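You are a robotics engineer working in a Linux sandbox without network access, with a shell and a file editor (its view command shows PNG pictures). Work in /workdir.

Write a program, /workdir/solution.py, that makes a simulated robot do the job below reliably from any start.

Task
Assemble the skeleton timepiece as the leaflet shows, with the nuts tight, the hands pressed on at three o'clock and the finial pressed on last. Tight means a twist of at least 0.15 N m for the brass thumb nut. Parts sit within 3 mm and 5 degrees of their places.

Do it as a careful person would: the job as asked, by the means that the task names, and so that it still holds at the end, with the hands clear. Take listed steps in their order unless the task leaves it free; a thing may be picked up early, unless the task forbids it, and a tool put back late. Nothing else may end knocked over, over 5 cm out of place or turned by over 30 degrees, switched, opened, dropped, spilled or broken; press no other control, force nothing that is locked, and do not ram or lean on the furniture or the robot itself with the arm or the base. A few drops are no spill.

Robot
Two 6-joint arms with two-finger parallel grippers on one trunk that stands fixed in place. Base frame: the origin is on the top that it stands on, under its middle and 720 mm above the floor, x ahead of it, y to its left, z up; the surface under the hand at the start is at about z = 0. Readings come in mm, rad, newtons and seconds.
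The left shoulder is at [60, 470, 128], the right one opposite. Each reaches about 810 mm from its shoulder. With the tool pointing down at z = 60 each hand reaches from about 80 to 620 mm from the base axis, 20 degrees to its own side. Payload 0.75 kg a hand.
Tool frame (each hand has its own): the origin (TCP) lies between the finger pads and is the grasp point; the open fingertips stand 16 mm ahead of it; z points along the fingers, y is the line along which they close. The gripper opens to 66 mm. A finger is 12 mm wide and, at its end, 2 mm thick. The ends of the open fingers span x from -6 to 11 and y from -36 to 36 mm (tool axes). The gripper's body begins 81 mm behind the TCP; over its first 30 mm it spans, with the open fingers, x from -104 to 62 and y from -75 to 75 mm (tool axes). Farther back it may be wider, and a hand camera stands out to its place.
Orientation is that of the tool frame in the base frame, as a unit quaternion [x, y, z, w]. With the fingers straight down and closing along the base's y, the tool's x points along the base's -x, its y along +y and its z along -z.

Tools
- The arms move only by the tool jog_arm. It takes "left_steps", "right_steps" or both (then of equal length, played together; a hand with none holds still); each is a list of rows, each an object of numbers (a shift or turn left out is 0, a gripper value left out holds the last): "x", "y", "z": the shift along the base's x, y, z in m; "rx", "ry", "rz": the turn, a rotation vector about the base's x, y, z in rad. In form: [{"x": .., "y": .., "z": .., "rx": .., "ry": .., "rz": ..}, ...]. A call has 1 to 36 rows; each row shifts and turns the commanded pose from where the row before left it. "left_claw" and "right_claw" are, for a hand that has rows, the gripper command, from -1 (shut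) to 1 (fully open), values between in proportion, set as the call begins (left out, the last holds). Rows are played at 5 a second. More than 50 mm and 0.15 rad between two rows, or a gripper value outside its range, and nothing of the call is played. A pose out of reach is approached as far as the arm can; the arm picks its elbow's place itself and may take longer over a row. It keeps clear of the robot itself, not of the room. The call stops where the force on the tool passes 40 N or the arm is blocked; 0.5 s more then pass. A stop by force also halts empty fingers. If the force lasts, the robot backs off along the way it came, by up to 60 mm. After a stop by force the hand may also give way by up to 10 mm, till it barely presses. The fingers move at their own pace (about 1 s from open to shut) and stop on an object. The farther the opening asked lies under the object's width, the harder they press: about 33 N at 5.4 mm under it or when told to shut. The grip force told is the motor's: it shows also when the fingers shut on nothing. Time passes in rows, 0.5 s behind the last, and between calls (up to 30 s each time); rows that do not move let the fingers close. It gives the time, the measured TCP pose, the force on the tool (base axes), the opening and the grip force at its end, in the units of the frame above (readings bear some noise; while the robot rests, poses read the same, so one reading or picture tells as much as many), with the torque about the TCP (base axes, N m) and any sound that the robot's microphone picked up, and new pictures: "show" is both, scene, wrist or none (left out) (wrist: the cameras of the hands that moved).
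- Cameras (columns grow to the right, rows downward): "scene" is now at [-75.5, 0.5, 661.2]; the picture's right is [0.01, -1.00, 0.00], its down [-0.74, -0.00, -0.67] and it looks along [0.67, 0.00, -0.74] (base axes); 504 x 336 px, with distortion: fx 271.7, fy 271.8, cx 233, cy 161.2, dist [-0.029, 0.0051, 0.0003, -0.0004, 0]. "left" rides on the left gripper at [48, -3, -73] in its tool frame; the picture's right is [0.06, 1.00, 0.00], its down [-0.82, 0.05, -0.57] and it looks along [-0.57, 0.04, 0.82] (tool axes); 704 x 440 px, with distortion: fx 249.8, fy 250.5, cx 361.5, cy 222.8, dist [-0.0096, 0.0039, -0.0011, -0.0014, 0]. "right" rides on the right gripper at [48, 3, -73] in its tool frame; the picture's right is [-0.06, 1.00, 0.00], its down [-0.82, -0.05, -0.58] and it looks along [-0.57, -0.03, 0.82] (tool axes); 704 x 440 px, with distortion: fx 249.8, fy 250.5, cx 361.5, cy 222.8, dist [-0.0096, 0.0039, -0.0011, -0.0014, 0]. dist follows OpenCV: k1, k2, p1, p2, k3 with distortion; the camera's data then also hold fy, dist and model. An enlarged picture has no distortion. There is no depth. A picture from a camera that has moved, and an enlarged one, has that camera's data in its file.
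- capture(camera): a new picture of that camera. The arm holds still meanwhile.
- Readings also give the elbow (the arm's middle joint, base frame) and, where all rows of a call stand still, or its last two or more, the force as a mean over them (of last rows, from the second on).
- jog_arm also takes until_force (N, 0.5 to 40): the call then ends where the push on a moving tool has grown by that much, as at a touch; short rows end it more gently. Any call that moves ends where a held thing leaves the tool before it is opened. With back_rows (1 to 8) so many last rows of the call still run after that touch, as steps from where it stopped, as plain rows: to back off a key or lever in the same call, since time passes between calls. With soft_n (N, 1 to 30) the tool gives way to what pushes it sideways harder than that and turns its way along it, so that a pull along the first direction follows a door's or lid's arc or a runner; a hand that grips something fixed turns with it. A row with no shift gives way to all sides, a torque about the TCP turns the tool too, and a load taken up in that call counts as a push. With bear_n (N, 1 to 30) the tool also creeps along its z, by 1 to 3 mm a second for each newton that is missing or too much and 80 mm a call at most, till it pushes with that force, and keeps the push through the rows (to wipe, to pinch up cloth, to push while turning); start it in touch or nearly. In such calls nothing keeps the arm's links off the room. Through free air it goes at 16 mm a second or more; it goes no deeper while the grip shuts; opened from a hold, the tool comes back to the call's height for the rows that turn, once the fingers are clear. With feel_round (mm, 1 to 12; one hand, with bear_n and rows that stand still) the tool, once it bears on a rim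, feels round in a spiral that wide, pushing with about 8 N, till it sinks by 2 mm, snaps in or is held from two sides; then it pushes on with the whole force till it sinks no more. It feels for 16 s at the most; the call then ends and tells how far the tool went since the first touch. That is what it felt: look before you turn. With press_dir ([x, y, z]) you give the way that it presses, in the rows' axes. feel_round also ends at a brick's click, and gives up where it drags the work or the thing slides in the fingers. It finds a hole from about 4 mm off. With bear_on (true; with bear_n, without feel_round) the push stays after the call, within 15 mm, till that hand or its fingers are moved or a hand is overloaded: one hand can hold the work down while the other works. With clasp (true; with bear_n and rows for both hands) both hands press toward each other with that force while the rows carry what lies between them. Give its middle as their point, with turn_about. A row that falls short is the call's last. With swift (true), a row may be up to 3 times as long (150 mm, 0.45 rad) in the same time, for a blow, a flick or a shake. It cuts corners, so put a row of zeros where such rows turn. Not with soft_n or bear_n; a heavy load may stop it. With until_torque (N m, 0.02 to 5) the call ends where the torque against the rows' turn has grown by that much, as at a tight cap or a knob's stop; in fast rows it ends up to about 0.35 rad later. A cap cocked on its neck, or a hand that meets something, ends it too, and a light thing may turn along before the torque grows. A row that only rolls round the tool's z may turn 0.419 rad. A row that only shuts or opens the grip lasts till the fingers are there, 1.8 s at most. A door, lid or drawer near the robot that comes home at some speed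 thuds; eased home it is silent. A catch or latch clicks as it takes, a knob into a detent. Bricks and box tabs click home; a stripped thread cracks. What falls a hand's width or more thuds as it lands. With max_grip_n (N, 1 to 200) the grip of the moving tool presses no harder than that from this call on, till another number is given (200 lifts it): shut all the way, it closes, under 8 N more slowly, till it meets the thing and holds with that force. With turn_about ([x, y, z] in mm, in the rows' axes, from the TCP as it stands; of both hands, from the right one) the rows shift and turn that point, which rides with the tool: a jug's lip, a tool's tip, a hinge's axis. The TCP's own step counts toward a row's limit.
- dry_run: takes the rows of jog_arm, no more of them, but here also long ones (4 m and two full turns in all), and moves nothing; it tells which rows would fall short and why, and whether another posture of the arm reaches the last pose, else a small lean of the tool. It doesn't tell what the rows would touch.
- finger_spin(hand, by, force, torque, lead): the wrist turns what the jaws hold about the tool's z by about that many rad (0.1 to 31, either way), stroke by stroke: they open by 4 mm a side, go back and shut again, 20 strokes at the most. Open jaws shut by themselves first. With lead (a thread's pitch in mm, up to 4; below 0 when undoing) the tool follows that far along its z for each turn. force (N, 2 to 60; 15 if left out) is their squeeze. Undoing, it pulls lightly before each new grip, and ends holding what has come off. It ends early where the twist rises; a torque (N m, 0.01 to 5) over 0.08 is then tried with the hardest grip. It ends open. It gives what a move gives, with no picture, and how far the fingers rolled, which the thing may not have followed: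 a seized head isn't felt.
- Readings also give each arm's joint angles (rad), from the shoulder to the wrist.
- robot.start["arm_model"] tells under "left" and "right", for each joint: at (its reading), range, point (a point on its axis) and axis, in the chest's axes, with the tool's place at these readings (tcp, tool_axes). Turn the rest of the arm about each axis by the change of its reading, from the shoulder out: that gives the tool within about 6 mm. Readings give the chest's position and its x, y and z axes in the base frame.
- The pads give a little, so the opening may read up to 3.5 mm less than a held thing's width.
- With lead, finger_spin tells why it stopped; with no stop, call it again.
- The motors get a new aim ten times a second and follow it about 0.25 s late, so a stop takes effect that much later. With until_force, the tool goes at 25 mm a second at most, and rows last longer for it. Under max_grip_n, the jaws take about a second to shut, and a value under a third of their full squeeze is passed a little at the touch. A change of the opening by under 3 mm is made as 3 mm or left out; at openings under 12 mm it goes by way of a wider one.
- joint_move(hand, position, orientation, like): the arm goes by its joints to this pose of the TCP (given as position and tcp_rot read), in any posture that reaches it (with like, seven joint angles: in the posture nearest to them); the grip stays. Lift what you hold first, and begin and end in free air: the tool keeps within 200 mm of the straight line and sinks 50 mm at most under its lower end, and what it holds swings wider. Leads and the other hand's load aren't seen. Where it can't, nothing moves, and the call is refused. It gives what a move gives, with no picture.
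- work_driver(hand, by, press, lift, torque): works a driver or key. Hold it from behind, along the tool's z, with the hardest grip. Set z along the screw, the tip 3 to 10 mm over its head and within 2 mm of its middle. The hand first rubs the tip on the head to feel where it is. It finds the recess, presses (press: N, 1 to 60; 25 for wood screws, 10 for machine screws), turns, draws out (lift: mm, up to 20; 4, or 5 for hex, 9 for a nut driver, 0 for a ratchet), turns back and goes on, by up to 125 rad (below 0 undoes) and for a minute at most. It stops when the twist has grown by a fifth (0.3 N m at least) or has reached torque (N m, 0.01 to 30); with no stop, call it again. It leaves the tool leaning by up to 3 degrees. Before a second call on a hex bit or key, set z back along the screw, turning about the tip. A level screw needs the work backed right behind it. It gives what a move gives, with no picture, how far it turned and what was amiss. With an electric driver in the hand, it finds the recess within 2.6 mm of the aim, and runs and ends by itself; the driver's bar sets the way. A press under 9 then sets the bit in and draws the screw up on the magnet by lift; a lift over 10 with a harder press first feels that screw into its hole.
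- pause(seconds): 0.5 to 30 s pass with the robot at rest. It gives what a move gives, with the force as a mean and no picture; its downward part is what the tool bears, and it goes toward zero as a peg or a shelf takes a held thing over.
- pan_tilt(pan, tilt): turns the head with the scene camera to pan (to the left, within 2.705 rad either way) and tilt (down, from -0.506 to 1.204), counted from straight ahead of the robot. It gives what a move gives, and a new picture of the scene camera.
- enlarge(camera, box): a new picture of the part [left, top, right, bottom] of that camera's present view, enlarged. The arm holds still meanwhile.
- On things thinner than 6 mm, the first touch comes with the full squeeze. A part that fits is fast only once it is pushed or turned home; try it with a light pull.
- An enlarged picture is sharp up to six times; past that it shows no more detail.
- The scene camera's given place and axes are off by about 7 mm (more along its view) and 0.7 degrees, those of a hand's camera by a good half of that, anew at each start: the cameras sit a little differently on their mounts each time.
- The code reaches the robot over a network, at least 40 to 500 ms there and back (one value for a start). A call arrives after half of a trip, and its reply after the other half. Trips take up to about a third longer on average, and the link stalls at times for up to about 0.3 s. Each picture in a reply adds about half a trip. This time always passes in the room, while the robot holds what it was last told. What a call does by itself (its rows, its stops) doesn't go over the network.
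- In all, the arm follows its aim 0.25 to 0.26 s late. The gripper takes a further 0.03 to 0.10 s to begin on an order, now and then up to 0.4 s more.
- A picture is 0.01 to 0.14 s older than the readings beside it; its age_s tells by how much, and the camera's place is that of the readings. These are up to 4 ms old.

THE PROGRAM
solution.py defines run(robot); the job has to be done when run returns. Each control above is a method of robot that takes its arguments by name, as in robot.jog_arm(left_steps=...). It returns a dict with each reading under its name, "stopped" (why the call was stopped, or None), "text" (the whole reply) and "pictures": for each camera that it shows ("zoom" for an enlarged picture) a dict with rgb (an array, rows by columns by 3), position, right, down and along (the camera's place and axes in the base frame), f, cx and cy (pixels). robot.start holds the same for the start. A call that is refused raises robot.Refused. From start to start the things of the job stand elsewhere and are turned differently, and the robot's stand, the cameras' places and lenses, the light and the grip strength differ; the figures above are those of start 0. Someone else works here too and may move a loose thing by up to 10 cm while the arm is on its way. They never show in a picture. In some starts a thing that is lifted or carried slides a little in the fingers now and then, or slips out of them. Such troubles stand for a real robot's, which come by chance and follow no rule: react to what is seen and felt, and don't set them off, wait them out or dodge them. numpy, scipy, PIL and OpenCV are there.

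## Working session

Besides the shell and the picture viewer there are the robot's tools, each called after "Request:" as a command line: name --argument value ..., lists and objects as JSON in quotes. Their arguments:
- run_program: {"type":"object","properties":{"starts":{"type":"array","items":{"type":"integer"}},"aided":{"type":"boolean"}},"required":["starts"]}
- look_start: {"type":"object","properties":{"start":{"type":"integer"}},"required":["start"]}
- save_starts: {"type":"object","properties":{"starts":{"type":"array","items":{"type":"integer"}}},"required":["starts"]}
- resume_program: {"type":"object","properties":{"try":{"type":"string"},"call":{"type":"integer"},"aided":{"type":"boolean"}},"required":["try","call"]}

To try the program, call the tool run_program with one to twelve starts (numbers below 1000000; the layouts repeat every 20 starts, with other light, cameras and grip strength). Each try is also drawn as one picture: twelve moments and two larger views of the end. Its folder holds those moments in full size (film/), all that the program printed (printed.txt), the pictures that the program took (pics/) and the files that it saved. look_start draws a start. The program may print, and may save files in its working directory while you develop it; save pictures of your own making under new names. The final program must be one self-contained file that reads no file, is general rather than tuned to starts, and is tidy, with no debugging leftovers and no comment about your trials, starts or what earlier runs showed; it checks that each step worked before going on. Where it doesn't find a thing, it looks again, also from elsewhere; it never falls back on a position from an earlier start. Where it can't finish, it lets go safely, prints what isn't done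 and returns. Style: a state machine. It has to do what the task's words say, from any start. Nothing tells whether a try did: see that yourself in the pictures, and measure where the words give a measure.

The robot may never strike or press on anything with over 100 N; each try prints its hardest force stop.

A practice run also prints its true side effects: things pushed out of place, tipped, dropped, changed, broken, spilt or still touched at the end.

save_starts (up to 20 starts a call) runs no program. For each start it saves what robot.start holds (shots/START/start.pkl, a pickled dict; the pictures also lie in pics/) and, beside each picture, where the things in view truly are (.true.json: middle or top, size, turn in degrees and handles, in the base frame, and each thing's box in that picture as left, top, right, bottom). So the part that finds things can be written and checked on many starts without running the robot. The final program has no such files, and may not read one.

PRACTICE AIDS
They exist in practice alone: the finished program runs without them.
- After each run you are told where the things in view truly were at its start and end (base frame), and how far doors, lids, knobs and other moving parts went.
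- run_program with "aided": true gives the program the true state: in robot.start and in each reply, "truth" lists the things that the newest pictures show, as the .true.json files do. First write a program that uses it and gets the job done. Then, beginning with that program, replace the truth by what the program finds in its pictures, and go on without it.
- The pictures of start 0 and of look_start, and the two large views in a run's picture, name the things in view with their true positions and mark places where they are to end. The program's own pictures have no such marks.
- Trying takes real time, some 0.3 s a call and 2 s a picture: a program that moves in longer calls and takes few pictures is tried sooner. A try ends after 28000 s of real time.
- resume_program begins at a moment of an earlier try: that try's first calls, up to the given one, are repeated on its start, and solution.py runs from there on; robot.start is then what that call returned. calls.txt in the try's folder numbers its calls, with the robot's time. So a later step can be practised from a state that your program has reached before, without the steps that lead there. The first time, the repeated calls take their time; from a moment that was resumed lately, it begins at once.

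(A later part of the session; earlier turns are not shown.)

View /workdir/view/m.png

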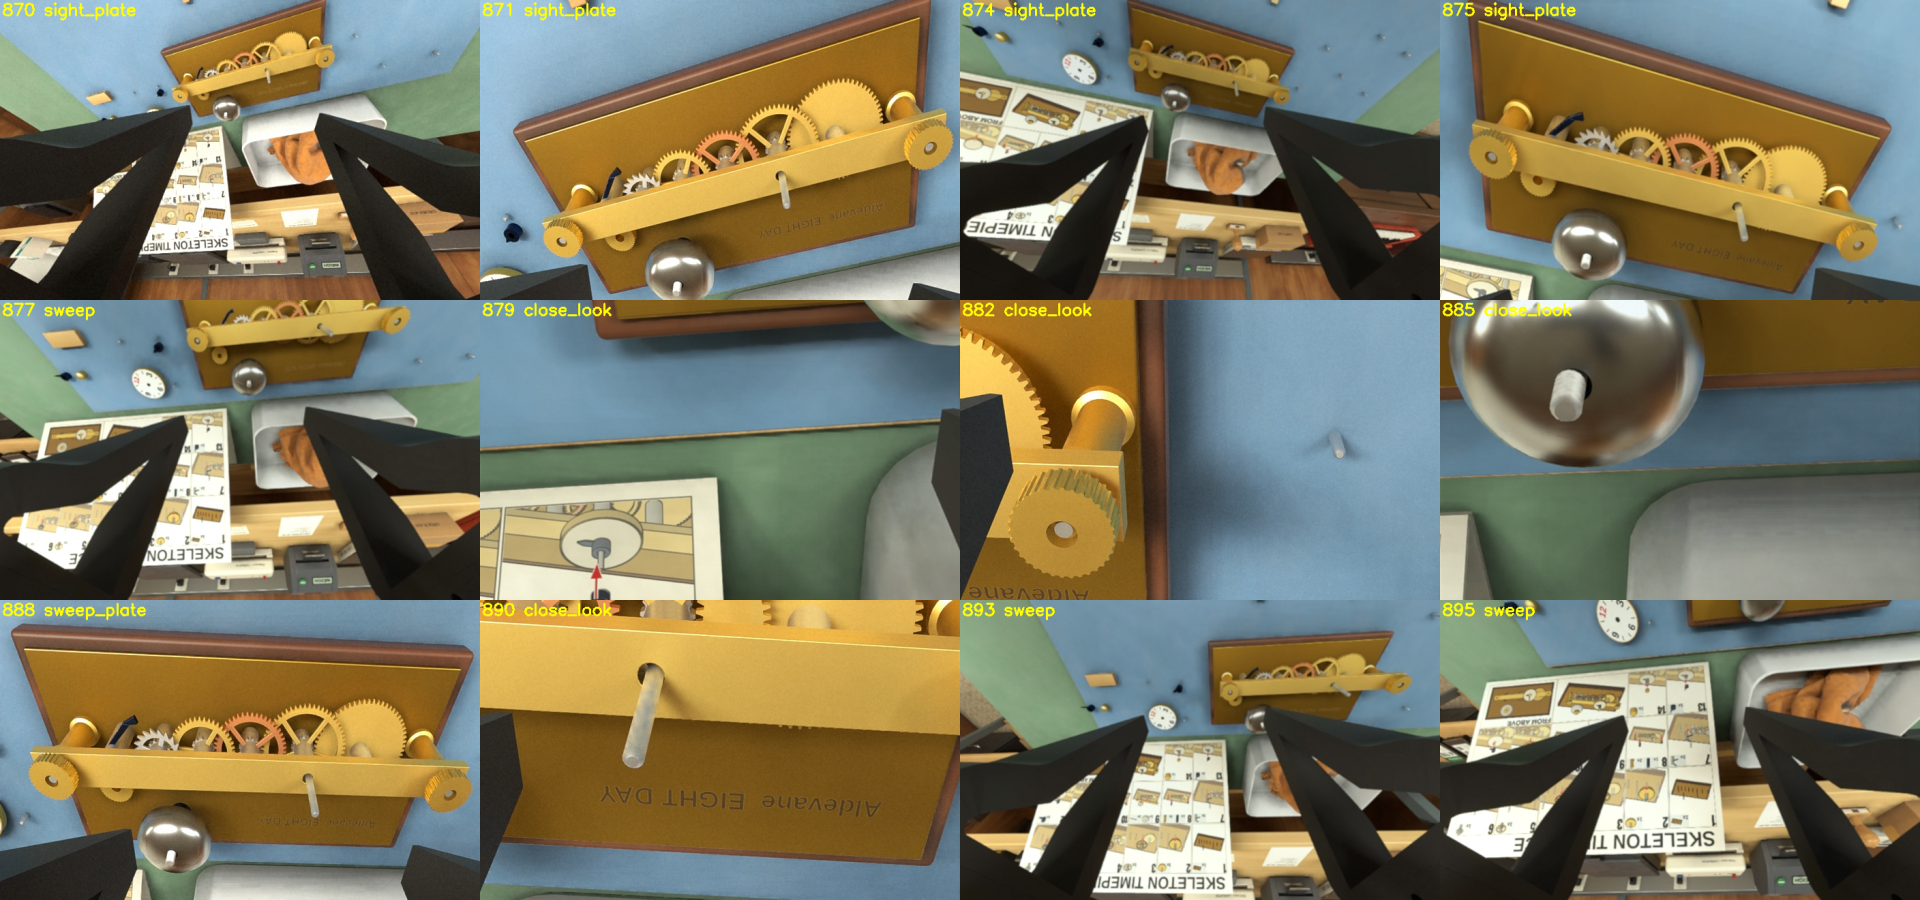

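```bash
cd /workdir; wc -l src/*
```

```text
    95 src/a_geometry.py
   165 src/b_shapes.py
   197 src/c_picture.py
   169 src/d_parts.py
   295 src/e_search.py
   366 src/f_arm.py
    82 src/g_plate.py
   124 src/h_scene.py
   155 src/i_grasp.py
   219 src/j_scout.py
   466 src/k_handle.py
   113 src/l_fasten.py
   223 src/z_job.py
  2669 total
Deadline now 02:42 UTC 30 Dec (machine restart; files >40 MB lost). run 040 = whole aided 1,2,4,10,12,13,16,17
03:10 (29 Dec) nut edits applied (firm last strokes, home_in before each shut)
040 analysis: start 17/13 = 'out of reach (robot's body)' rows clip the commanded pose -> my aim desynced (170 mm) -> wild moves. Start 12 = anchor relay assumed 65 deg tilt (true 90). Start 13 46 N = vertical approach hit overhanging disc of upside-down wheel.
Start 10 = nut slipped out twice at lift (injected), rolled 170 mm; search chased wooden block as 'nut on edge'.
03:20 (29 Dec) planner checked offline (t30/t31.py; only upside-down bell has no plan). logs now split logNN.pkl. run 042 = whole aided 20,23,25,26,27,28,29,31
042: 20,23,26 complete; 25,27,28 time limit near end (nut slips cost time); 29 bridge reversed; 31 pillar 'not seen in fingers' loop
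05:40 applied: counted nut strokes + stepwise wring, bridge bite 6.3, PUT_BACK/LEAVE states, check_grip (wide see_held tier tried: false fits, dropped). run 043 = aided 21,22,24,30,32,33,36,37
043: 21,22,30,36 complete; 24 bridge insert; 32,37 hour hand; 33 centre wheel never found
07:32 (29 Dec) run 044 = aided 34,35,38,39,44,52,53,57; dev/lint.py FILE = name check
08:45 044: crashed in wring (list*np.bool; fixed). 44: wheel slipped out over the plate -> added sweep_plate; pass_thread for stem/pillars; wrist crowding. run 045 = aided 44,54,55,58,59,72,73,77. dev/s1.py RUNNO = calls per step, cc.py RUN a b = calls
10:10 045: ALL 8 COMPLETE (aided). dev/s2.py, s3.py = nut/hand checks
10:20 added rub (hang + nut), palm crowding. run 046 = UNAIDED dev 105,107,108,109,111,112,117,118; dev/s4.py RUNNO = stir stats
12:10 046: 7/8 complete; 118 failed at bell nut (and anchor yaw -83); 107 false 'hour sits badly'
```

```bash
cd /workdir; cat src/g_plate.py src/l_fasten.py
```

```text
# ------------------------------------------------- the plate and calibration

PLATE_MARKS = PLATE_BODY[1:] + PLATE_POSTS  #dev
def seek_plate(picture, mat, shape, near, reach):
    """Looks for the plate in a wide picture, within reach of a pose; gives its fit or None."""
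    plan, T = Plan(picture, mat, near[:3, 3], reach + 190, 0.35), near
    for reach, step in (reach, 0.12), (20, 0.03):
        area, T = max((plan.match(PLATE, T @ turn(EZ * k * step), reach) for k in range(-4, 5)), key=lambda m: m[0])
    if area < 9000:
        return None
    scale = picture.scale(T[:3, 3])
    reaches = np.round(np.array([12, 12, 9, 6, 4, 3]) * scale) + 1
    fit = fit_edges([picture], PLATE_BODY[:1], T, np.zeros(3), stiffness(0.05, 15), reaches)
    guesses = [fit.T @ pose(shift) for shift in np.vstack([np.zeros(3), 5 * np.eye(3), -5 * np.eye(3)])]
    fit = max((fit_edges([picture], shape, T, np.zeros(3), stiffness(0.05, 10), (6, 5, 4, 3, 3, 2)) for T in guesses),
              key=lambda fit: fit.support)
    return fit if fit.support > 0.6 else None


class Tracker:
    """Follows the plate, with what is mounted on it, through one arm's pictures taken near one post."""

    def __init__(self, arm, shape, T, tip):
        self.arm, self.shape, self.T, self.tip = arm, shape, T, tip
        self.doubt, self.tool = np.linalg.inv(stiffness(0.02, 4)), None

    def update(self, picture, screens):
        tool = self.arm.tool()
        gone = 0 if self.tool is None else np.linalg.norm((tool - self.tool)[:3, 3]) + 60 * np.linalg.norm(rotvec(tool @ inv(self.tool)))
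        doubt = self.doubt + np.linalg.inv(stiffness(0.004, 0.5 + 0.025 * gone))
        reach = min(3 * np.sqrt(doubt.diagonal()[3:].max()), 12)
        away = unit(apply(self.T, self.tip) - picture.eye)
        guesses = [pose(away * depth) @ self.T for depth in (np.arange(-9, 10, 3) if reach > 6 else [0])]
        fit = seek_edges(picture, self.shape, guesses, self.tip, np.linalg.inv(doubt), reach, screens, len(guesses), self.T)
        trace('plate', fit.support, fit.count, apply(fit.T, self.tip) - apply(self.T, self.tip), np.degrees(rotvec(fit.T))) if fit.support < 0.6 or np.abs(apply(fit.T, self.tip) - apply(self.T, self.tip)).max() > 0.8 else 0; mark((PLATE, fit.T))  #dev
        if fit.support > 0.42:
            self.T, self.tool, self.doubt = fit.T, tool, np.linalg.inv(np.linalg.inv(doubt) + fit.information / 3)
        return fit.support > 0.42


class Calibration:
    """Learns the arms' errors and the plate's place from views of the plate (a Kalman filter)."""

    def __init__(self, arms):
        self.arms = arms
        self.x = np.zeros(3 + 12 * len(arms))
        self.P = np.diag(np.r_[500, 500, 1, np.tile([0.03, 0.02, 0.02, 0.05, 0.03, 0.05] + [0.007] * 3 + [1.2] * 3, len(arms))] ** 2)

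    @staticmethod
    def plate_at(x):
        return pose([x[0], x[1], PLATE_LEVEL], rot(EZ * x[2]))

    def forget_plate(self):
        self.P[:3], self.P[:, :3] = 0, 0
        self.P[:3, :3] = np.diag([500.0, 500, 1]) ** 2

    def share(self, arm):
        first = 3 + 12 * self.arms.index(arm)
        return slice(first, first + 12)

    def learn(self, arm, fit):
        """Takes in a fit of the plate in the arm's latest picture; gives the plate's pose."""
        seen, pivot, own = inv(arm.camera()) @ fit.T, apply(inv(fit.T), fit.pivot), self.share(arm)

        def misfit(x):
            T, plate = arm.camera(x[own]) @ seen, self.plate_at(x)
            return np.r_[rotvec(T[:3, :3] @ plate[:3, :3].T), apply(T, pivot) - apply(plate, pivot)]

        x = self.x
        for _ in range(4):
            r = misfit(x)
            H = np.stack([(misfit(x + 1e-5 * e) - r) / 1e-5 for e in np.eye(len(x))], 1)
            jitter = H[:, own][:, :6] * [0.002, 0.002, 0.002, 0.004, 0.003, 0.008]
            noise = 2 * np.linalg.inv(fit.information + stiffness(1, 300)) + jitter @ jitter.T
            gain = self.P @ H.T @ np.linalg.inv(H @ self.P @ H.T + noise)
            x = self.x - gain @ (r + H @ (self.x - x))
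        self.x, self.P = x, self.P - gain @ H @ self.P
        for each in self.arms:
            each.errors = x[self.share(each)]
        return self.plate_at(x)


# ------------------------------------------------------- screwing, pressing

THREAD_PITCH, FREE_TURNS = 1.0, 5.8
RESISTING, TIGHT = 0.12, 0.2


def plan_strokes(arms, scene, part, seat):
    """The move with the longest strokes on a nut, and the spins of one stroke (clockwise)."""
    best = (-NEVER,)
    for arm, pitch in product(arms, rad([0, 10, 20, 30, 40])):
        hold = Hold(NUT, NUT.bands[0], pitch, 9)
        poses = seat @ SPINS @ hold.T
        able = (pose_costs(arm, scene, poses, hold.opening, 40, part) < 12) & (arm.leeway(poses) > 0.17)
        able &= np.abs(arm.joints(poses)[:, 5]) < 2.6
        for first in np.flatnonzero(able):
            spins = (first - np.arange(len(SPINS))) % len(SPINS)
            spins = spins[:able[spins].argmin()]
            best = max(best, (len(spins) - 9 * pitch, arm, hold, SPINS[spins]), key=lambda plan: plan[0])
    if best[0] < 0:
        raise Mishap("found no way to turn it")
    _, arm, hold, spins = best
    trace('strokes', arm.side, np.degrees(hold.pitch), len(spins))  #dev
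    return Move(0, arm, part, hold, np.eye(4), spins[0] @ hold.T, seat), spins


class Screwing(Handling):
    """Runs a nut that stands on its stud down, stroke by stroke, and tightens it."""

    def __init__(self, scout, part, step):
        seat = scout.scene.plate.T @ step.seat
        part.T = raised(seat, np.clip(part.T[2, 3] - seat[2, 3], 0, 7))
        move, self.spins = plan_strokes(scout.arms, scout.scene, part, seat)
        super().__init__(scout, move)
        self.on_post = self.engaged = True
        self.friction, self.turns, self.wrings, self.heights, self.idle = 0.1, 0, 0, [], [0.03] * 2
        self.track(step)

    def twist(self):
        """The torque in the wrist's last joint, with its friction (N m, clockwise)."""
        return -self.arm.torque @ self.arm.tool()[:3, 2]

    def stroke(self, spins, height):
        """Joint angles along a stroke, with the nut's foot at this height."""
        path = self.arm.joints(pose([*self.part.T[:2, 3], height], self.goal[:3, :3]) @ spins @ self.hold.T)
        return list(path[(len(path) - 1) % 2::2] if self.hold.pitch == 0 else path)

    def take_hold(self, spin, max_grip_n, tolerance):
        self.grip = spin @ self.hold.T
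        self.home_in(0, tolerance)
        self.shut(max_grip_n)

    def run_down(self, turns):
        """A brisk stroke with a light grip, of so many turns at most."""
        spins = self.spins[:int(turns * len(SPINS)) + 1]
        self.take_hold(spins[0], 8, 2)
        self.turns += (len(spins) - 1) / len(SPINS)
        self.arm.follow(self.stroke(spins, self.part.T[2, 3] - 2), touching=True, swift=True)
        trace('stroke', self.heights[-1] - self.goal[2, 3], 'turns', self.turns, 'twist', self.twist(), self.arm.opening, _tr('brass thumb nut', self.goal[:3, 3]))  #dev

    def wring(self):
        """A stroke in steps with a firm grip, in small ones where the nut resists; tells whether it withstands enough.

        What the twist reads while the nut runs freely does not count.
        The fingers hold best on the knurl's flats, so each such stroke begins at another spin.
        """
        arm, first, wary = self.arm, (0, 2, 1, 3)[self.wrings % 4], self.wrings > 0
        self.take_hold(self.spins[first], 26, 1.1)
        self.wrings += 1
        room, twists = 2 * np.pi * (len(self.spins) - 1 - first) / len(SPINS), [0, 0]
        while room > 0.1 and sum(twist > RESISTING for twist in twists) < 9:
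            step = 0.02 if max(twists[-2:]) > RESISTING else 0.03 if wary and len(twists) < 5 else 0.19
            T = moved(arm.tool(arm.due), np.r_[-EZ * step, 0, 0, 0], self.part.middle)
            arm.follow([arm.joints(T)] * 2, touching=True)
            room -= step
            twists.append((self.twist() - self.friction) / np.cos(self.hold.pitch))
            trace('  wring', twists[-1], 'step', step, arm.force, arm.opening, _tr('brass thumb nut', self.goal[:3, 3]))  #dev
            if arm.opening < self.hold.least + 1.5:
                break
            if twists[-1] < RESISTING:
                self.idle.append(twists[-1])
            if min(twists[-3:]) > RESISTING and np.mean(twists[-3:]) > TIGHT + np.clip(np.median(self.idle), 0, 0.04):
                return True
        return False

    def turn_back(self):
        """Opens the fingers and takes them back to where a stroke begins; that shows the wrist's friction, too."""
        arm = self.arm
        with suppress(Mishap):
            arm.set_fingers(self.hold.opening)
        self.holding = False
        back = self.stroke(self.spins, max(self.part.T[2, 3] - 0.5, self.goal[2, 3] - 2))[::-1]
        back = back[np.abs(np.array(back)[:, 5] - arm.q[5]).argmin():]
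        arm.follow(back, swift=True)
        if len(back) > 2:
            self.friction += 0.3 * (np.clip(-self.twist(), 0.05, 0.2) - self.friction)

    def tighten(self):
        """The turns so far are counted, and checked against how far the nut has sunk."""
        self.approach()
        self.close_in()
        for _ in range(14 * len(SPINS) // len(self.spins)):
            if not self.find_part(4):
                raise Mishap("the nut is not seen on its stud")
            self.heights.append(self.part.T[2, 3])
            left = FREE_TURNS - min(self.turns, (max(self.heights[:2]) - self.heights[-1]) / THREAD_PITCH + 1)
            with suppress(Mishap):
                if left > 0.2 and not self.wrings:
                    self.run_down(left)
                elif self.wring():
                    self.tight = True
                    return
            self.turn_back()
        raise Mishap("it did not get tight")
```

```bash
cd /workdir; cat src/k_handle.py
```

```text
# ----------------------------------------------------------- handling a part

SEATED = 2.2


def surroundings(T, kind, margin):
    """Points round a part, for an enlarged picture to take in."""
    return (apply(T, kind.corners)[:, None] + margin * np.vstack([np.eye(3), -np.eye(3)])).reshape(-1, 3)


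class Handling:
    """One arm carrying out one planned move of a part."""

    def __init__(self, scout, move):
        self.scout, self.scene = scout, scout.scene
        self.arm, self.part, self.kind, self.hold, self.goal = move.arm, move.part, move.part.kind, move.hold, move.goal
        self.part.T = self.part.T @ move.flip
        self.grip = self.planned_grip = move.grip
        self.final = move.final
        self.genuine = self.holding = self.on_post = self.engaged = self.tight = self.arm.snapped = False
        self.origin, self.plate, self.clearance = None, self.scene.plate, 0

    def aloft(self, T, height=CARRY_HEIGHT):
        """A pose of the tool, raised till neither it nor the part could meet anything."""
        lowest = min(apply(T @ inv(self.grip), self.kind.corners)[:, 2].min(), apply(T, TIP)[2])
        return raised(T, max(height - lowest, 0))

    # Taking up

    def find_part(self, reach):
        """Finds the lying part anew, from where the hand is."""
        part = self.part
        picture = self.arm.picture(surroundings(part.T, self.kind, reach + 4))
        flat = abs(part.T[2, 2]) > 0.999
        screens = self.scene.screens(part.middle, 60, part)
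        fit = refine(picture, self.kind, part.T, screens, reach, 0.01 if flat else 0.06, reach / 2, 0.7)
        fit = turn_pointed(picture, self.kind, fit, screens)
        trace('find', fit.support, fit.T[:3, 3], fit.T[:3, 3] - part.T[:3, 3], np.degrees(angle(fit.T[:3, 2], EZ))); mark((self.kind, fit.T))  #dev
        if fit.support < 0.45 * self.kind.plainness:
            return False
        part.T = turn_dial(picture, self.kind, fit.T)
        return True

    def backed(self, T, lift):
        """A pose of the tool, so many mm higher. From a tipped wheel it backs out along the fingers, to clear the disc."""
        return T @ pose(EZ * lift / min(T[2, 2], -0.45)) if self.kind.sprawling and abs(self.part.T[2, 2]) < 0.94 else raised(T, lift)

    def approach(self, grip=None):
        """Brings the open fingers over the part, finding it anew on the way; tells whether the grip still suits it."""
        arm, part = self.arm, self.part
        self.grip = self.planned_grip if grip is None else grip
        tip = apply(part.T @ self.grip, TIP)[2]
        self.clearance = lift = apply(part.T, self.kind.corners)[:, 2].max() + 8 - tip
        self.scout.travel(arm, self.aloft(self.backed(part.T @ self.grip, lift)), self.hold.opening)
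        for higher, reach in (max(80 - tip, 40) - lift, 14), (0, 4):
            arm.glide(raised(self.backed(part.T @ self.grip, lift), higher))
            pointing = part.T[:3, 0]
            if not self.find_part(reach):
                raise Mishap("it is not where it was")
            if self.kind.keyed and not self.on_post and angle(part.T[:3, 0], pointing) > rad(17):
                return False
        self.genuine = True
        return True

    def close_in(self):
        for lift, tolerance in (self.clearance - 3, 1.5), (2, 1.5), (0, 1.1):
            self.home_in(lift, tolerance)

    def home_in(self, lift, tolerance):
        """Steers the pads to so many mm above their place on the part."""
        arm, T = self.arm, self.backed(self.part.T @ self.grip, lift)
        high = 0
        for gain in (1, 0.7, 0.6, 0.6, 0):
            miss = apply(arm.tool(), PAD) - apply(T, PAD)
            aside, high = np.hypot(*miss[:2]), (high + 1) * (miss[2] > 3)
            trace('  reach', lift, gain, miss, arm.load()) if gain < 0.65 else 0  #dev
            if aside < tolerance and abs(miss[2]) < max(tolerance, 1.1 + lift / 2):
                return
            if high and arm.load() > 10 or high > 2 and gain == 0 and lift < 3:
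                raise Mishap("the fingers were stopped on their way down")
            if 0 < gain < 1 and aside < tolerance + 0.5 and abs(miss[2]) > 2:
                arm.sink(0.75 * miss[2], PAD)
            elif gain:
                arm.steer(T, PAD, 0.4 + lift / 6, gain)
        if aside > 5:
            raise Mishap("the fingers could not be brought round it")

    def shut(self, max_grip_n=200):
        arm = self.arm
        held = inv(arm.tool()) @ self.part.T
        arm.set_fingers(0, max_grip_n=max_grip_n)
        trace('shut', arm.opening, self.hold.width, (inv(self.part.T @ self.grip) @ arm.tool())[:3, 3], arm.force)  #dev
        if not self.hold.least < arm.opening < self.hold.width + 2.5:
            self.genuine = False
            raise Mishap("the fingers did not close on the part")
        self.grip = inv(pose(-EY * apply(held @ self.grip, PAD)[1]) @ held)
        self.holding = True

    def lift(self):
        arm, self.origin = self.arm, (self.part.T, self.arm.tool())
        arm.follow(arm.line(arm.tool(), raised(arm.tool(), 30), 12) + arm.line(raised(arm.tool(), 30), self.aloft(arm.tool())))
        self.look_at_held()
        self.check_grip()

    def look_at_held(self):
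        self.see_held(self.arm.picture(surroundings(self.arm.tool() @ inv(self.grip), self.kind, 10)))

    def see_held(self, picture, screens=()):
        """Finds how the part sits in the fingers. Unless it is plainly as it was, it is sought more widely."""
        tool = self.arm.tool()
        T, pad = tool @ inv(self.grip), apply(tool, PAD)
        axis, closing, away = T[:3, 2], tool[:3, 1], unit(pad - picture.eye)
        axes, rolls, fits = square_up(np.c_[cross(closing, axis), closing, axis]), self.kind in POINTED, []
        for spread in (1, 3):
            prior = stiffness([0.03, 0.05 * spread, 0.04 * spread ** rolls], [1.5 * spread, 1, 1.5 * spread], axes)
            steps = np.arange(-spread, spread + 1)
            guesses = [moved(T, np.r_[0.06 * i * closing + 0.09 * k * axis, 1.8 * j * away], pad)
                       for i, j, k in product(steps, steps, steps if rolls else [0]) if abs(i) + abs(j) + abs(k) <= 2 * spread]
            fit = seek_edges(picture, self.kind.solids, guesses, apply(self.grip, PAD), prior, 2 * spread, screens, 2 * spread, T)
            fits.append((fit.support - 0.04 * spread, fit))
            if fit.support > 0.72 * self.kind.plainness:
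                break
        fit = max(fits, key=lambda item: item[0])[1]
        change = inv(tool) @ fit.T @ inv(T) @ tool  #dev
        trace('held', fit.support, 'pad', apply(change, PAD) - PAD, 'turn', np.degrees(rotvec(change)), 'opening', self.arm.opening) if fit.support < 0.7 or np.abs(apply(change, PAD) - PAD).max() > 0.5 or np.abs(rotvec(change)).max() > 0.02 else 0; mark((self.kind, fit.T))  #dev
        if fit.support < 0.44 * self.kind.plainness or self.arm.opening < self.hold.least:
            raise Mishap("the part is not seen in the fingers")
        self.part.T = turn_dial(picture, self.kind, fit.T)
        self.grip = inv(self.part.T) @ tool

    def awkwardness(self, goal):
        """How much harder it is to put the part at a goal as it is held now than as it was meant to be held."""
        poses = goal @ np.array([self.grip, self.planned_grip])
        now, planned = pose_costs(self.arm, self.scene, poses, self.hold.width, 15, self.part)
        return now - planned

    def check_grip(self):
        now, planned = self.grip, self.planned_grip
        turned = np.linalg.norm(rotvec(now @ inv(planned))) if self.kind.keyed else angle(now[2, :3], planned[2, :3])
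        slid = turned > rad(8) or np.linalg.norm(apply(now, PAD) - apply(planned, PAD)) > 5
        trace('slid', np.degrees(angle(now[2, :3], planned[2, :3])), apply(now, PAD) - apply(planned, PAD), self.awkwardness(self.goal)) if slid else 0  #dev
        if slid and self.awkwardness(self.goal) > 20:
            raise Mishap("the part has slid too far in the fingers")

    # Putting on a post

    def over(self, step, gap):
        """The tool's pose that holds the part's mouth so far above the post's tip."""
        return pose(self.bias) @ self.goal @ pose(EZ * (step.travel + gap)) @ self.grip

    def see_plate(self, picture):
        before = self.plate.T
        if not self.plate.update(picture, [(self.kind.solids, self.part.T)]):
            raise Mishap("the plate is not where it was")
        self.goal = self.plate.T @ inv(before) @ self.goal

    def sight(self, step, span=50):
        """Sees plate and part in one picture, and notes where the part's mouth is from the post's tip."""
        arm = self.arm
        self.part.T = arm.tool() @ inv(self.grip)
        posts = apply(self.plate.T, [step.tip, self.plate.tip])
        picture = arm.picture(np.vstack([posts[0] + ring(span, -25, 8), posts[1] + ring(20, 0, 8),
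                                         apply(self.part.T, np.vstack([step.mouth + ring(30, 15, 8), self.kind.corners]))]))
        self.see_held(picture, [(self.plate.shape, self.plate.T)])
        self.see_plate(picture)
        self.measure(step)
        trace('offset', self.offset, 'tilt', np.degrees(rotvec(inv(self.goal) @ self.part.T)), arm.force)  #dev

    def measure(self, step):
        self.offset = apply(inv(self.plate.T), apply(self.part.T, step.mouth) - self.bias) - step.tip

    def astray(self, aside=np.zeros(3)):
        """How far the mouth is out of line with the post, or with a place beside it."""
        return np.hypot(*(self.offset - aside @ self.plate.T[:3, :3])[:2])

    def track(self, step):
        """Begins to follow the plate, from where the scene has it."""
        self.goal = self.scene.plate.T @ inv(self.plate.T) @ self.goal
        self.plate, self.bias = Tracker(self.arm, self.scene.assembly(), self.scene.plate.T, step.tip), np.zeros(3)

    def align(self, step):
        arm = self.arm
        self.track(step)
        self.scout.travel(arm, self.aloft(self.over(step, 25)))
        arm.glide(self.over(step, 22))
        self.sight(step, 200)
        arm.glide(self.over(step, 7), 8)
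        self.sight(step)

    def hover(self, step, mouths, aside):
        """Brings the mouth into line with the post, a little above it. A part that is on another post is not lifted."""
        lowest = -np.inf if self.engaged else 1.5
        for tolerance, gain in zip((0.5, 0.6, 0.7, 0.8, 1, 1.2, 1.5), (1, 0.7, 0.6, 0.6, 0.6, 0.6, 0.6)):
            if not lowest < self.offset[2] < 11:
                self.arm.sink(self.offset[2] - 6, PAD)
            elif self.astray(aside) > max(tolerance + 0.3 * self.engaged, np.linalg.norm(aside) / 3.5):
                self.arm.steer(pose(aside) @ self.over(step, np.clip(self.offset[2], lowest + 2.5, 8)), mouths, 2.5, gain)
            else:
                return
            self.sight(step)
        if self.astray(aside) > 5:
            raise Mishap("the part could not be brought into line")

    def tap(self, step, mouths, aside):
        self.check_grip()
        self.hover(step, mouths, aside)
        self.arm.sink(self.offset[2] + max(9, step.bite + 5), PAD)
        self.sight(step)

    def back_off(self, step, trust):
        """Lifts the part off the post's tip. Where it was stopped tells how deep in the picture the tip truly is."""
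        ray = apply(self.plate.T, step.tip) - self.arm.camera()[:3, 3]
        if abs(self.offset[2]) < 3.5:
            self.bias = self.bias + trust * self.offset[2] * ray / ray[2]
        trace('blocked; bias', self.bias)  #dev
        self.arm.sink(-17, PAD, True)
        self.sight(step)

    def engage(self, step, mouths):
        """Taps the part onto the tip of a post. One that goes on only a little way first feels how high the tip is."""
        if step.bite < 3:
            self.tap(step, mouths, 4.3 * self.arm.tool()[:3, 1] * [1, 1, 0])
            self.back_off(step, 1)
        for aside in np.vstack([np.zeros((3, 3)), ring(1.3, 0, 4)]):
            self.tap(step, mouths, aside)
            if self.offset[2] > -step.bite:
                trace('stir')  #dev
                self.arm.rub(0.9) if self.kind is NUT else self.arm.stir()
                self.sight(step)
            if self.offset[2] < -step.bite and self.astray() < 5.5:
                return
            self.back_off(step, 0.7 * (step.bite > 3))
        raise Mishap("the part did not go on its post")

    def slide_down(self, step, gap):
        arm = self.arm
        arm.follow(arm.line(arm.tool(arm.due), self.over(step, gap), 6), touching=True)
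        self.sight(step)

    def insert(self, step):
        """Gets the part onto its post. The bridge goes onto the tall pin first, and down it till it is just over the studs."""
        self.on_post = True
        self.engage(step, [apply(inv(self.grip), step.mouth)])
        if self.kind is BRIDGE:
            self.slide_down(BRIDGE_END, 6)
            if angle(self.part.T[:3, 2], EZ) > rad(6):
                raise Mishap("the bridge hangs on the tall pin")
        self.engaged = True

    def meet_studs(self):
        """Lines the bridge up with the studs, and works it over their tips."""
        arm = self.arm
        self.measure(BRIDGE_END)
        for radius in (0, 1, 1.5, 2, 1.5, 2.5):
            if self.offset[2] < -BRIDGE_END.bite:
                return
            if radius:
                arm.relax()
            self.hover(BRIDGE_END, apply(inv(self.grip), [BRIDGE_MIDDLE.mouth, BRIDGE_END.mouth]), np.zeros(3))
            arm.sink(max(self.offset[2], 0) + 9, PAD)
            if radius:
                arm.wiggle(radius, radius / 110)
            self.sight(BRIDGE_END)

    def gap(self):
        """How far the held part, or the higher end of the bridge, is above its seat."""
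        ends = np.outer([-1, 1], BRIDGE_END.mouth) * (self.kind is BRIDGE)
        return apply(inv(pose(self.bias) @ self.goal) @ self.part.T, ends)[:, 2].max()

    def work_down(self, step, gap, slack):
        """Rubs a part that hangs on its post, as on the step at the foot of a thread, till it drops; tells whether it has."""
        for size in (1.3, 1.7, 1, 2, 1.5):
            if self.gap() < step.travel + gap + slack:
                break
            trace('hang', self.gap(), 'rub')  #dev
            self.arm.rub(size)
            self.slide_down(step, gap)
        return self.gap() < step.travel + gap + slack

    def seat(self, step):
        """Slides the part down to its seat."""
        if self.kind is BRIDGE:
            self.meet_studs()
        elif self.kind in (STEM, PILLAR) and self.offset[2] > -13:
            self.slide_down(step, -19)
            if not self.work_down(step, -19, 6):
                raise Mishap("the part hangs on its stud")
        elif self.kind.keyed and self.gap() > 9:
            self.slide_down(step, 8 - step.travel)
            self.point(step)
        self.slide_down(step, (1.5 if step.fixing == "PRESS" else 0.5) - step.travel)
        if self.astray() > 5.5:
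            self.engaged = False
            raise Mishap("the part has gone down beside its post")
        self.point(step)
        if self.gap() > 3:
            self.arm.sink(3, PAD, True)
            self.sight(step)
        self.work_down(step, -step.travel, 3)

    def misturn(self, step):
        """How far the held part is turned on its post and, if it is to be pressed on, cocked; zero where that is slight."""
        pressed, keyed = step.fixing == "PRESS", self.kind.keyed and self.kind is not BRIDGE
        error = rotvec(self.arm.tool() @ inv(self.grip) @ inv(self.goal)) * [pressed, pressed, keyed]
        return error * (np.abs(error) > rad([4.5, 4.5, 1.2]))

    def point(self, step):
        """Turns the held part on its post till it is straight. A clock hand is looked at closely for that."""
        arm = self.arm
        for _ in range(4):
            if self.kind in (HOUR, MINUTE):
                self.grip = turn(-EZ * rotvec(inv(self.part.T) @ self.see_seated(step).T)[2]) @ self.grip
            if arm.snapped or not self.misturn(step).any():
                return
            T = moved(arm.tool(arm.due), np.r_[-0.85 * self.misturn(step), 0, 0, 0], apply(self.goal, step.mouth))
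            arm.follow([arm.joints(arm.reachable(T))] * 2, touching=True)
            self.sight(step)

    def bear_down(self, step, point):
        """Presses harder each time, till the part snaps home, the fingers slide or the arm can do no more.

        The finial cocks easily, so it is worked round under the load.
        """
        arm = self.arm
        top = apply(arm.tool(), point)[2]
        with suppress(Mishap):
            for _ in range(12):
                if arm.snapped or apply(arm.tool(), point)[2] < top - 6 or arm.load() > 22:
                    return
                arm.push(5 if arm.load() < 2 else 3, point)
                trace('  push', _, 'sunk', top - apply(arm.tool(), point)[2], 'load', arm.load(), arm.force, _tr(_NAMES[self.kind.name]))  #dev
                if self.kind is FINIAL and arm.load() > 6 and not arm.snapped:
                    arm.stir(0.6, 0)
                    trace('  stirred', 'sunk', top - apply(arm.tool(), point)[2], 'load', arm.load(), arm.force, _tr(_NAMES[self.kind.name]))  #dev
                if self.holding and not arm.snapped and (self.misturn(step).any() or apply(arm.tool(), point)[2] < top - 4):
                    self.sight(step)
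                    self.point(step)

    def press(self, step):
        self.seat(step)
        self.bear_down(step, apply(inv(self.grip), step.mouth))

    def tamp(self, step):
        """Presses on top of the free part with the fingertips, which straddle the pin if that stands out."""
        arm = self.arm
        self.withdraw()
        leans = rad([0, 10, 20, 30])
        grips = np.array([pose(EZ * (self.kind.height + 3), tool_axes(0, lean)) @ pose(-TIP - EX * min(20 * lean, 4)) for lean in leans])
        grips = (SPINS[:, None] @ grips).reshape(-1, 4, 4)
        costs = pose_costs(arm, self.scene, self.goal @ grips, self.hold.opening, 40, self.part) + 20 * np.tile(leans, len(SPINS))
        costs += 4 * np.linalg.norm(grips[:, :3, 0] - self.planned_grip[:3, 0], axis=1)
        self.approach(grips[costs.argmin()])
        self.close_in()
        corner = apply(inv(self.grip), EZ * (self.kind.height + 3))
        arm.set_fingers(0 if self.kind is FINIAL else 4.8)
        arm.sink(apply(inv(self.part.T) @ arm.tool(), corner)[2] - self.kind.height + 1, corner)
        trace('tamp', np.degrees(angle(self.grip[:3, 2], -EZ)), apply(inv(self.part.T) @ arm.tool(), corner), _tr(_NAMES[self.kind.name]))  #dev
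        self.bear_down(step, corner)
        arm.relax()
        arm.sink(-8, corner)
        arm.set_fingers(self.hold.opening)

    def let_go(self):
        arm = self.arm
        with suppress(Mishap):
            arm.relax()
        arm.set_fingers(min(OPEN, self.hold.width + 8), max_grip_n=200)
        self.holding = False
        arm.glide(self.backed(arm.tool(), 25), 12)

    def see_seated(self, step):
        """Finds how high the part sits on its post and which way it points; gives its fit."""
        picture = self.arm.picture(surroundings(self.goal, self.kind, 25))
        self.part.T = self.part.T if self.holding else self.goal
        self.see_plate(picture)
        post, keyed = apply(self.plate.T, step.tip), self.kind in POINTED
        guesses = [moved(self.goal, np.r_[EZ * yaw, EZ * height], post)
                   for height in np.arange(-2, 21 if self.kind is BRIDGE else 15, 2) for yaw in np.arange(-3 * keyed, 3 * keyed + 1) * 0.09]
        prior, screens = stiffness([0.02, 0.02, 0.1], [1, 1, 3]), [(self.plate.shape, self.plate.T)]
        fit = seek_edges(picture, self.kind.solids, guesses, self.kind.centre, prior, 1.5, screens, 4)
        if keyed:
            guesses = [fit.T @ turn(EZ * yaw) for yaw in np.arange(-4, 5) * 0.035]
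            fit = max((fit_edges([picture], self.kind.solids, T, self.kind.centre, prior, (3, 2, 2), screens) for T in guesses),
                      key=lambda fit: fit.support)
            fit = turn_pointed(picture, self.kind, fit, screens)
        fit.T = turn_dial(picture, self.kind, fit.T)
        trace('check', fit.support, (inv(self.goal) @ fit.T)[:3, 3], np.degrees(rotvec(inv(self.goal) @ fit.T)), _tr(_NAMES.get(self.kind.name, self.kind.name), self.goal[:3, 3])); mark((self.kind, fit.T))  #dev
        return fit

    def inspect(self, step, near):
        """How far the free part is above its seat, and how far it points aside.

        It is seen from where the hand is, if that is near, else from the side.
        """
        looks = []
        for bearing in [None] * (near and self.kind is not BRIDGE) + [0, 0.7 * self.arm.sign]:
            if bearing is not None:
                self.withdraw()
                self.scout.view(self.arm, apply(self.goal, self.kind.centre), 215, bearing, rad(30), rad(20))
            fit = self.see_seated(step)
            error, support = inv(self.goal) @ fit.T, fit.support / self.kind.plainness
            gap, askew = error[2, 3], abs(rotvec(error)[2]) * self.kind.keyed
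            doubtful = gap > SEATED or askew > rad(4)
            looks.append((support - 0.15 * doubtful, fit.T, gap, askew))
            if support > 0.5 and (not doubtful or bearing is not None):
                break
        merit, self.part.T, gap, askew = max(looks, key=lambda look: look[0])
        if merit < 0.33:
            self.on_post = False
            raise Mishap("the part is not seen on its post")
        return gap, askew

    def take_again(self, step):
        """Takes hold of the part on its post. One that points aside may need another grip."""
        self.withdraw()
        if self.kind in POINTED:
            move = Planner(self.arm, self.scene, self.part, self.part.T).to_seat(step)
            if move.cost < NEVER:
                self.hold, self.planned_grip = move.hold, move.grip
        self.approach()
        self.close_in()
        self.shut()
        self.sight(step)

    def plate_has_strayed(self):
        posts = [[*post, STUD_TOP] for post in STUDS]
        return np.linalg.norm(apply(self.plate.T, posts) - apply(self.scene.plate.T, posts), axis=1).max() > 6

    # Putting on the bench

    def lay_down(self):
        arm = self.arm
        self.scout.travel(arm, self.aloft(self.goal @ self.grip))
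        arm.glide(raised(self.goal @ self.grip, 25))
        with suppress(Mishap):
            self.look_at_held()
        arm.steer(raised(self.goal @ self.grip, 8), PAD)
        with suppress(Mishap):
            arm.steer(raised(self.goal @ self.grip, -2), PAD)
        self.part.T = self.goal
        self.let_go()

    def put_back(self):
        """Sets the part down where it was taken: as it lay or, if it has slid too far for that, with the hand as it was."""
        self.withdraw()
        if self.arm.opening < self.hold.least:
            raise Mishap("the part has left the fingers")
        self.on_post = False
        with suppress(Mishap):
            self.look_at_held()
        self.goal, tool = self.origin
        if self.awkwardness(self.goal) > 20:
            ground, lowest = (apply(T, self.kind.corners)[:, 2].min() for T in (self.goal, tool @ inv(self.grip)))
            self.goal = raised(tool @ inv(self.grip), max(ground - lowest, 0))
        self.lay_down()

    def withdraw(self):
        """Lifts the hand straight up, clear of everything."""
        arm = self.arm
        for height in (CARRY_HEIGHT, CARRY_HEIGHT - 15, CARRY_HEIGHT - 30):
            T = self.aloft(arm.tool(), height) if self.holding else raised(arm.tool(), max(height - apply(arm.tool(), TIP)[2], 0))
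            if arm.leeway(T) > 0:
                break
        arm.glide(T)
```

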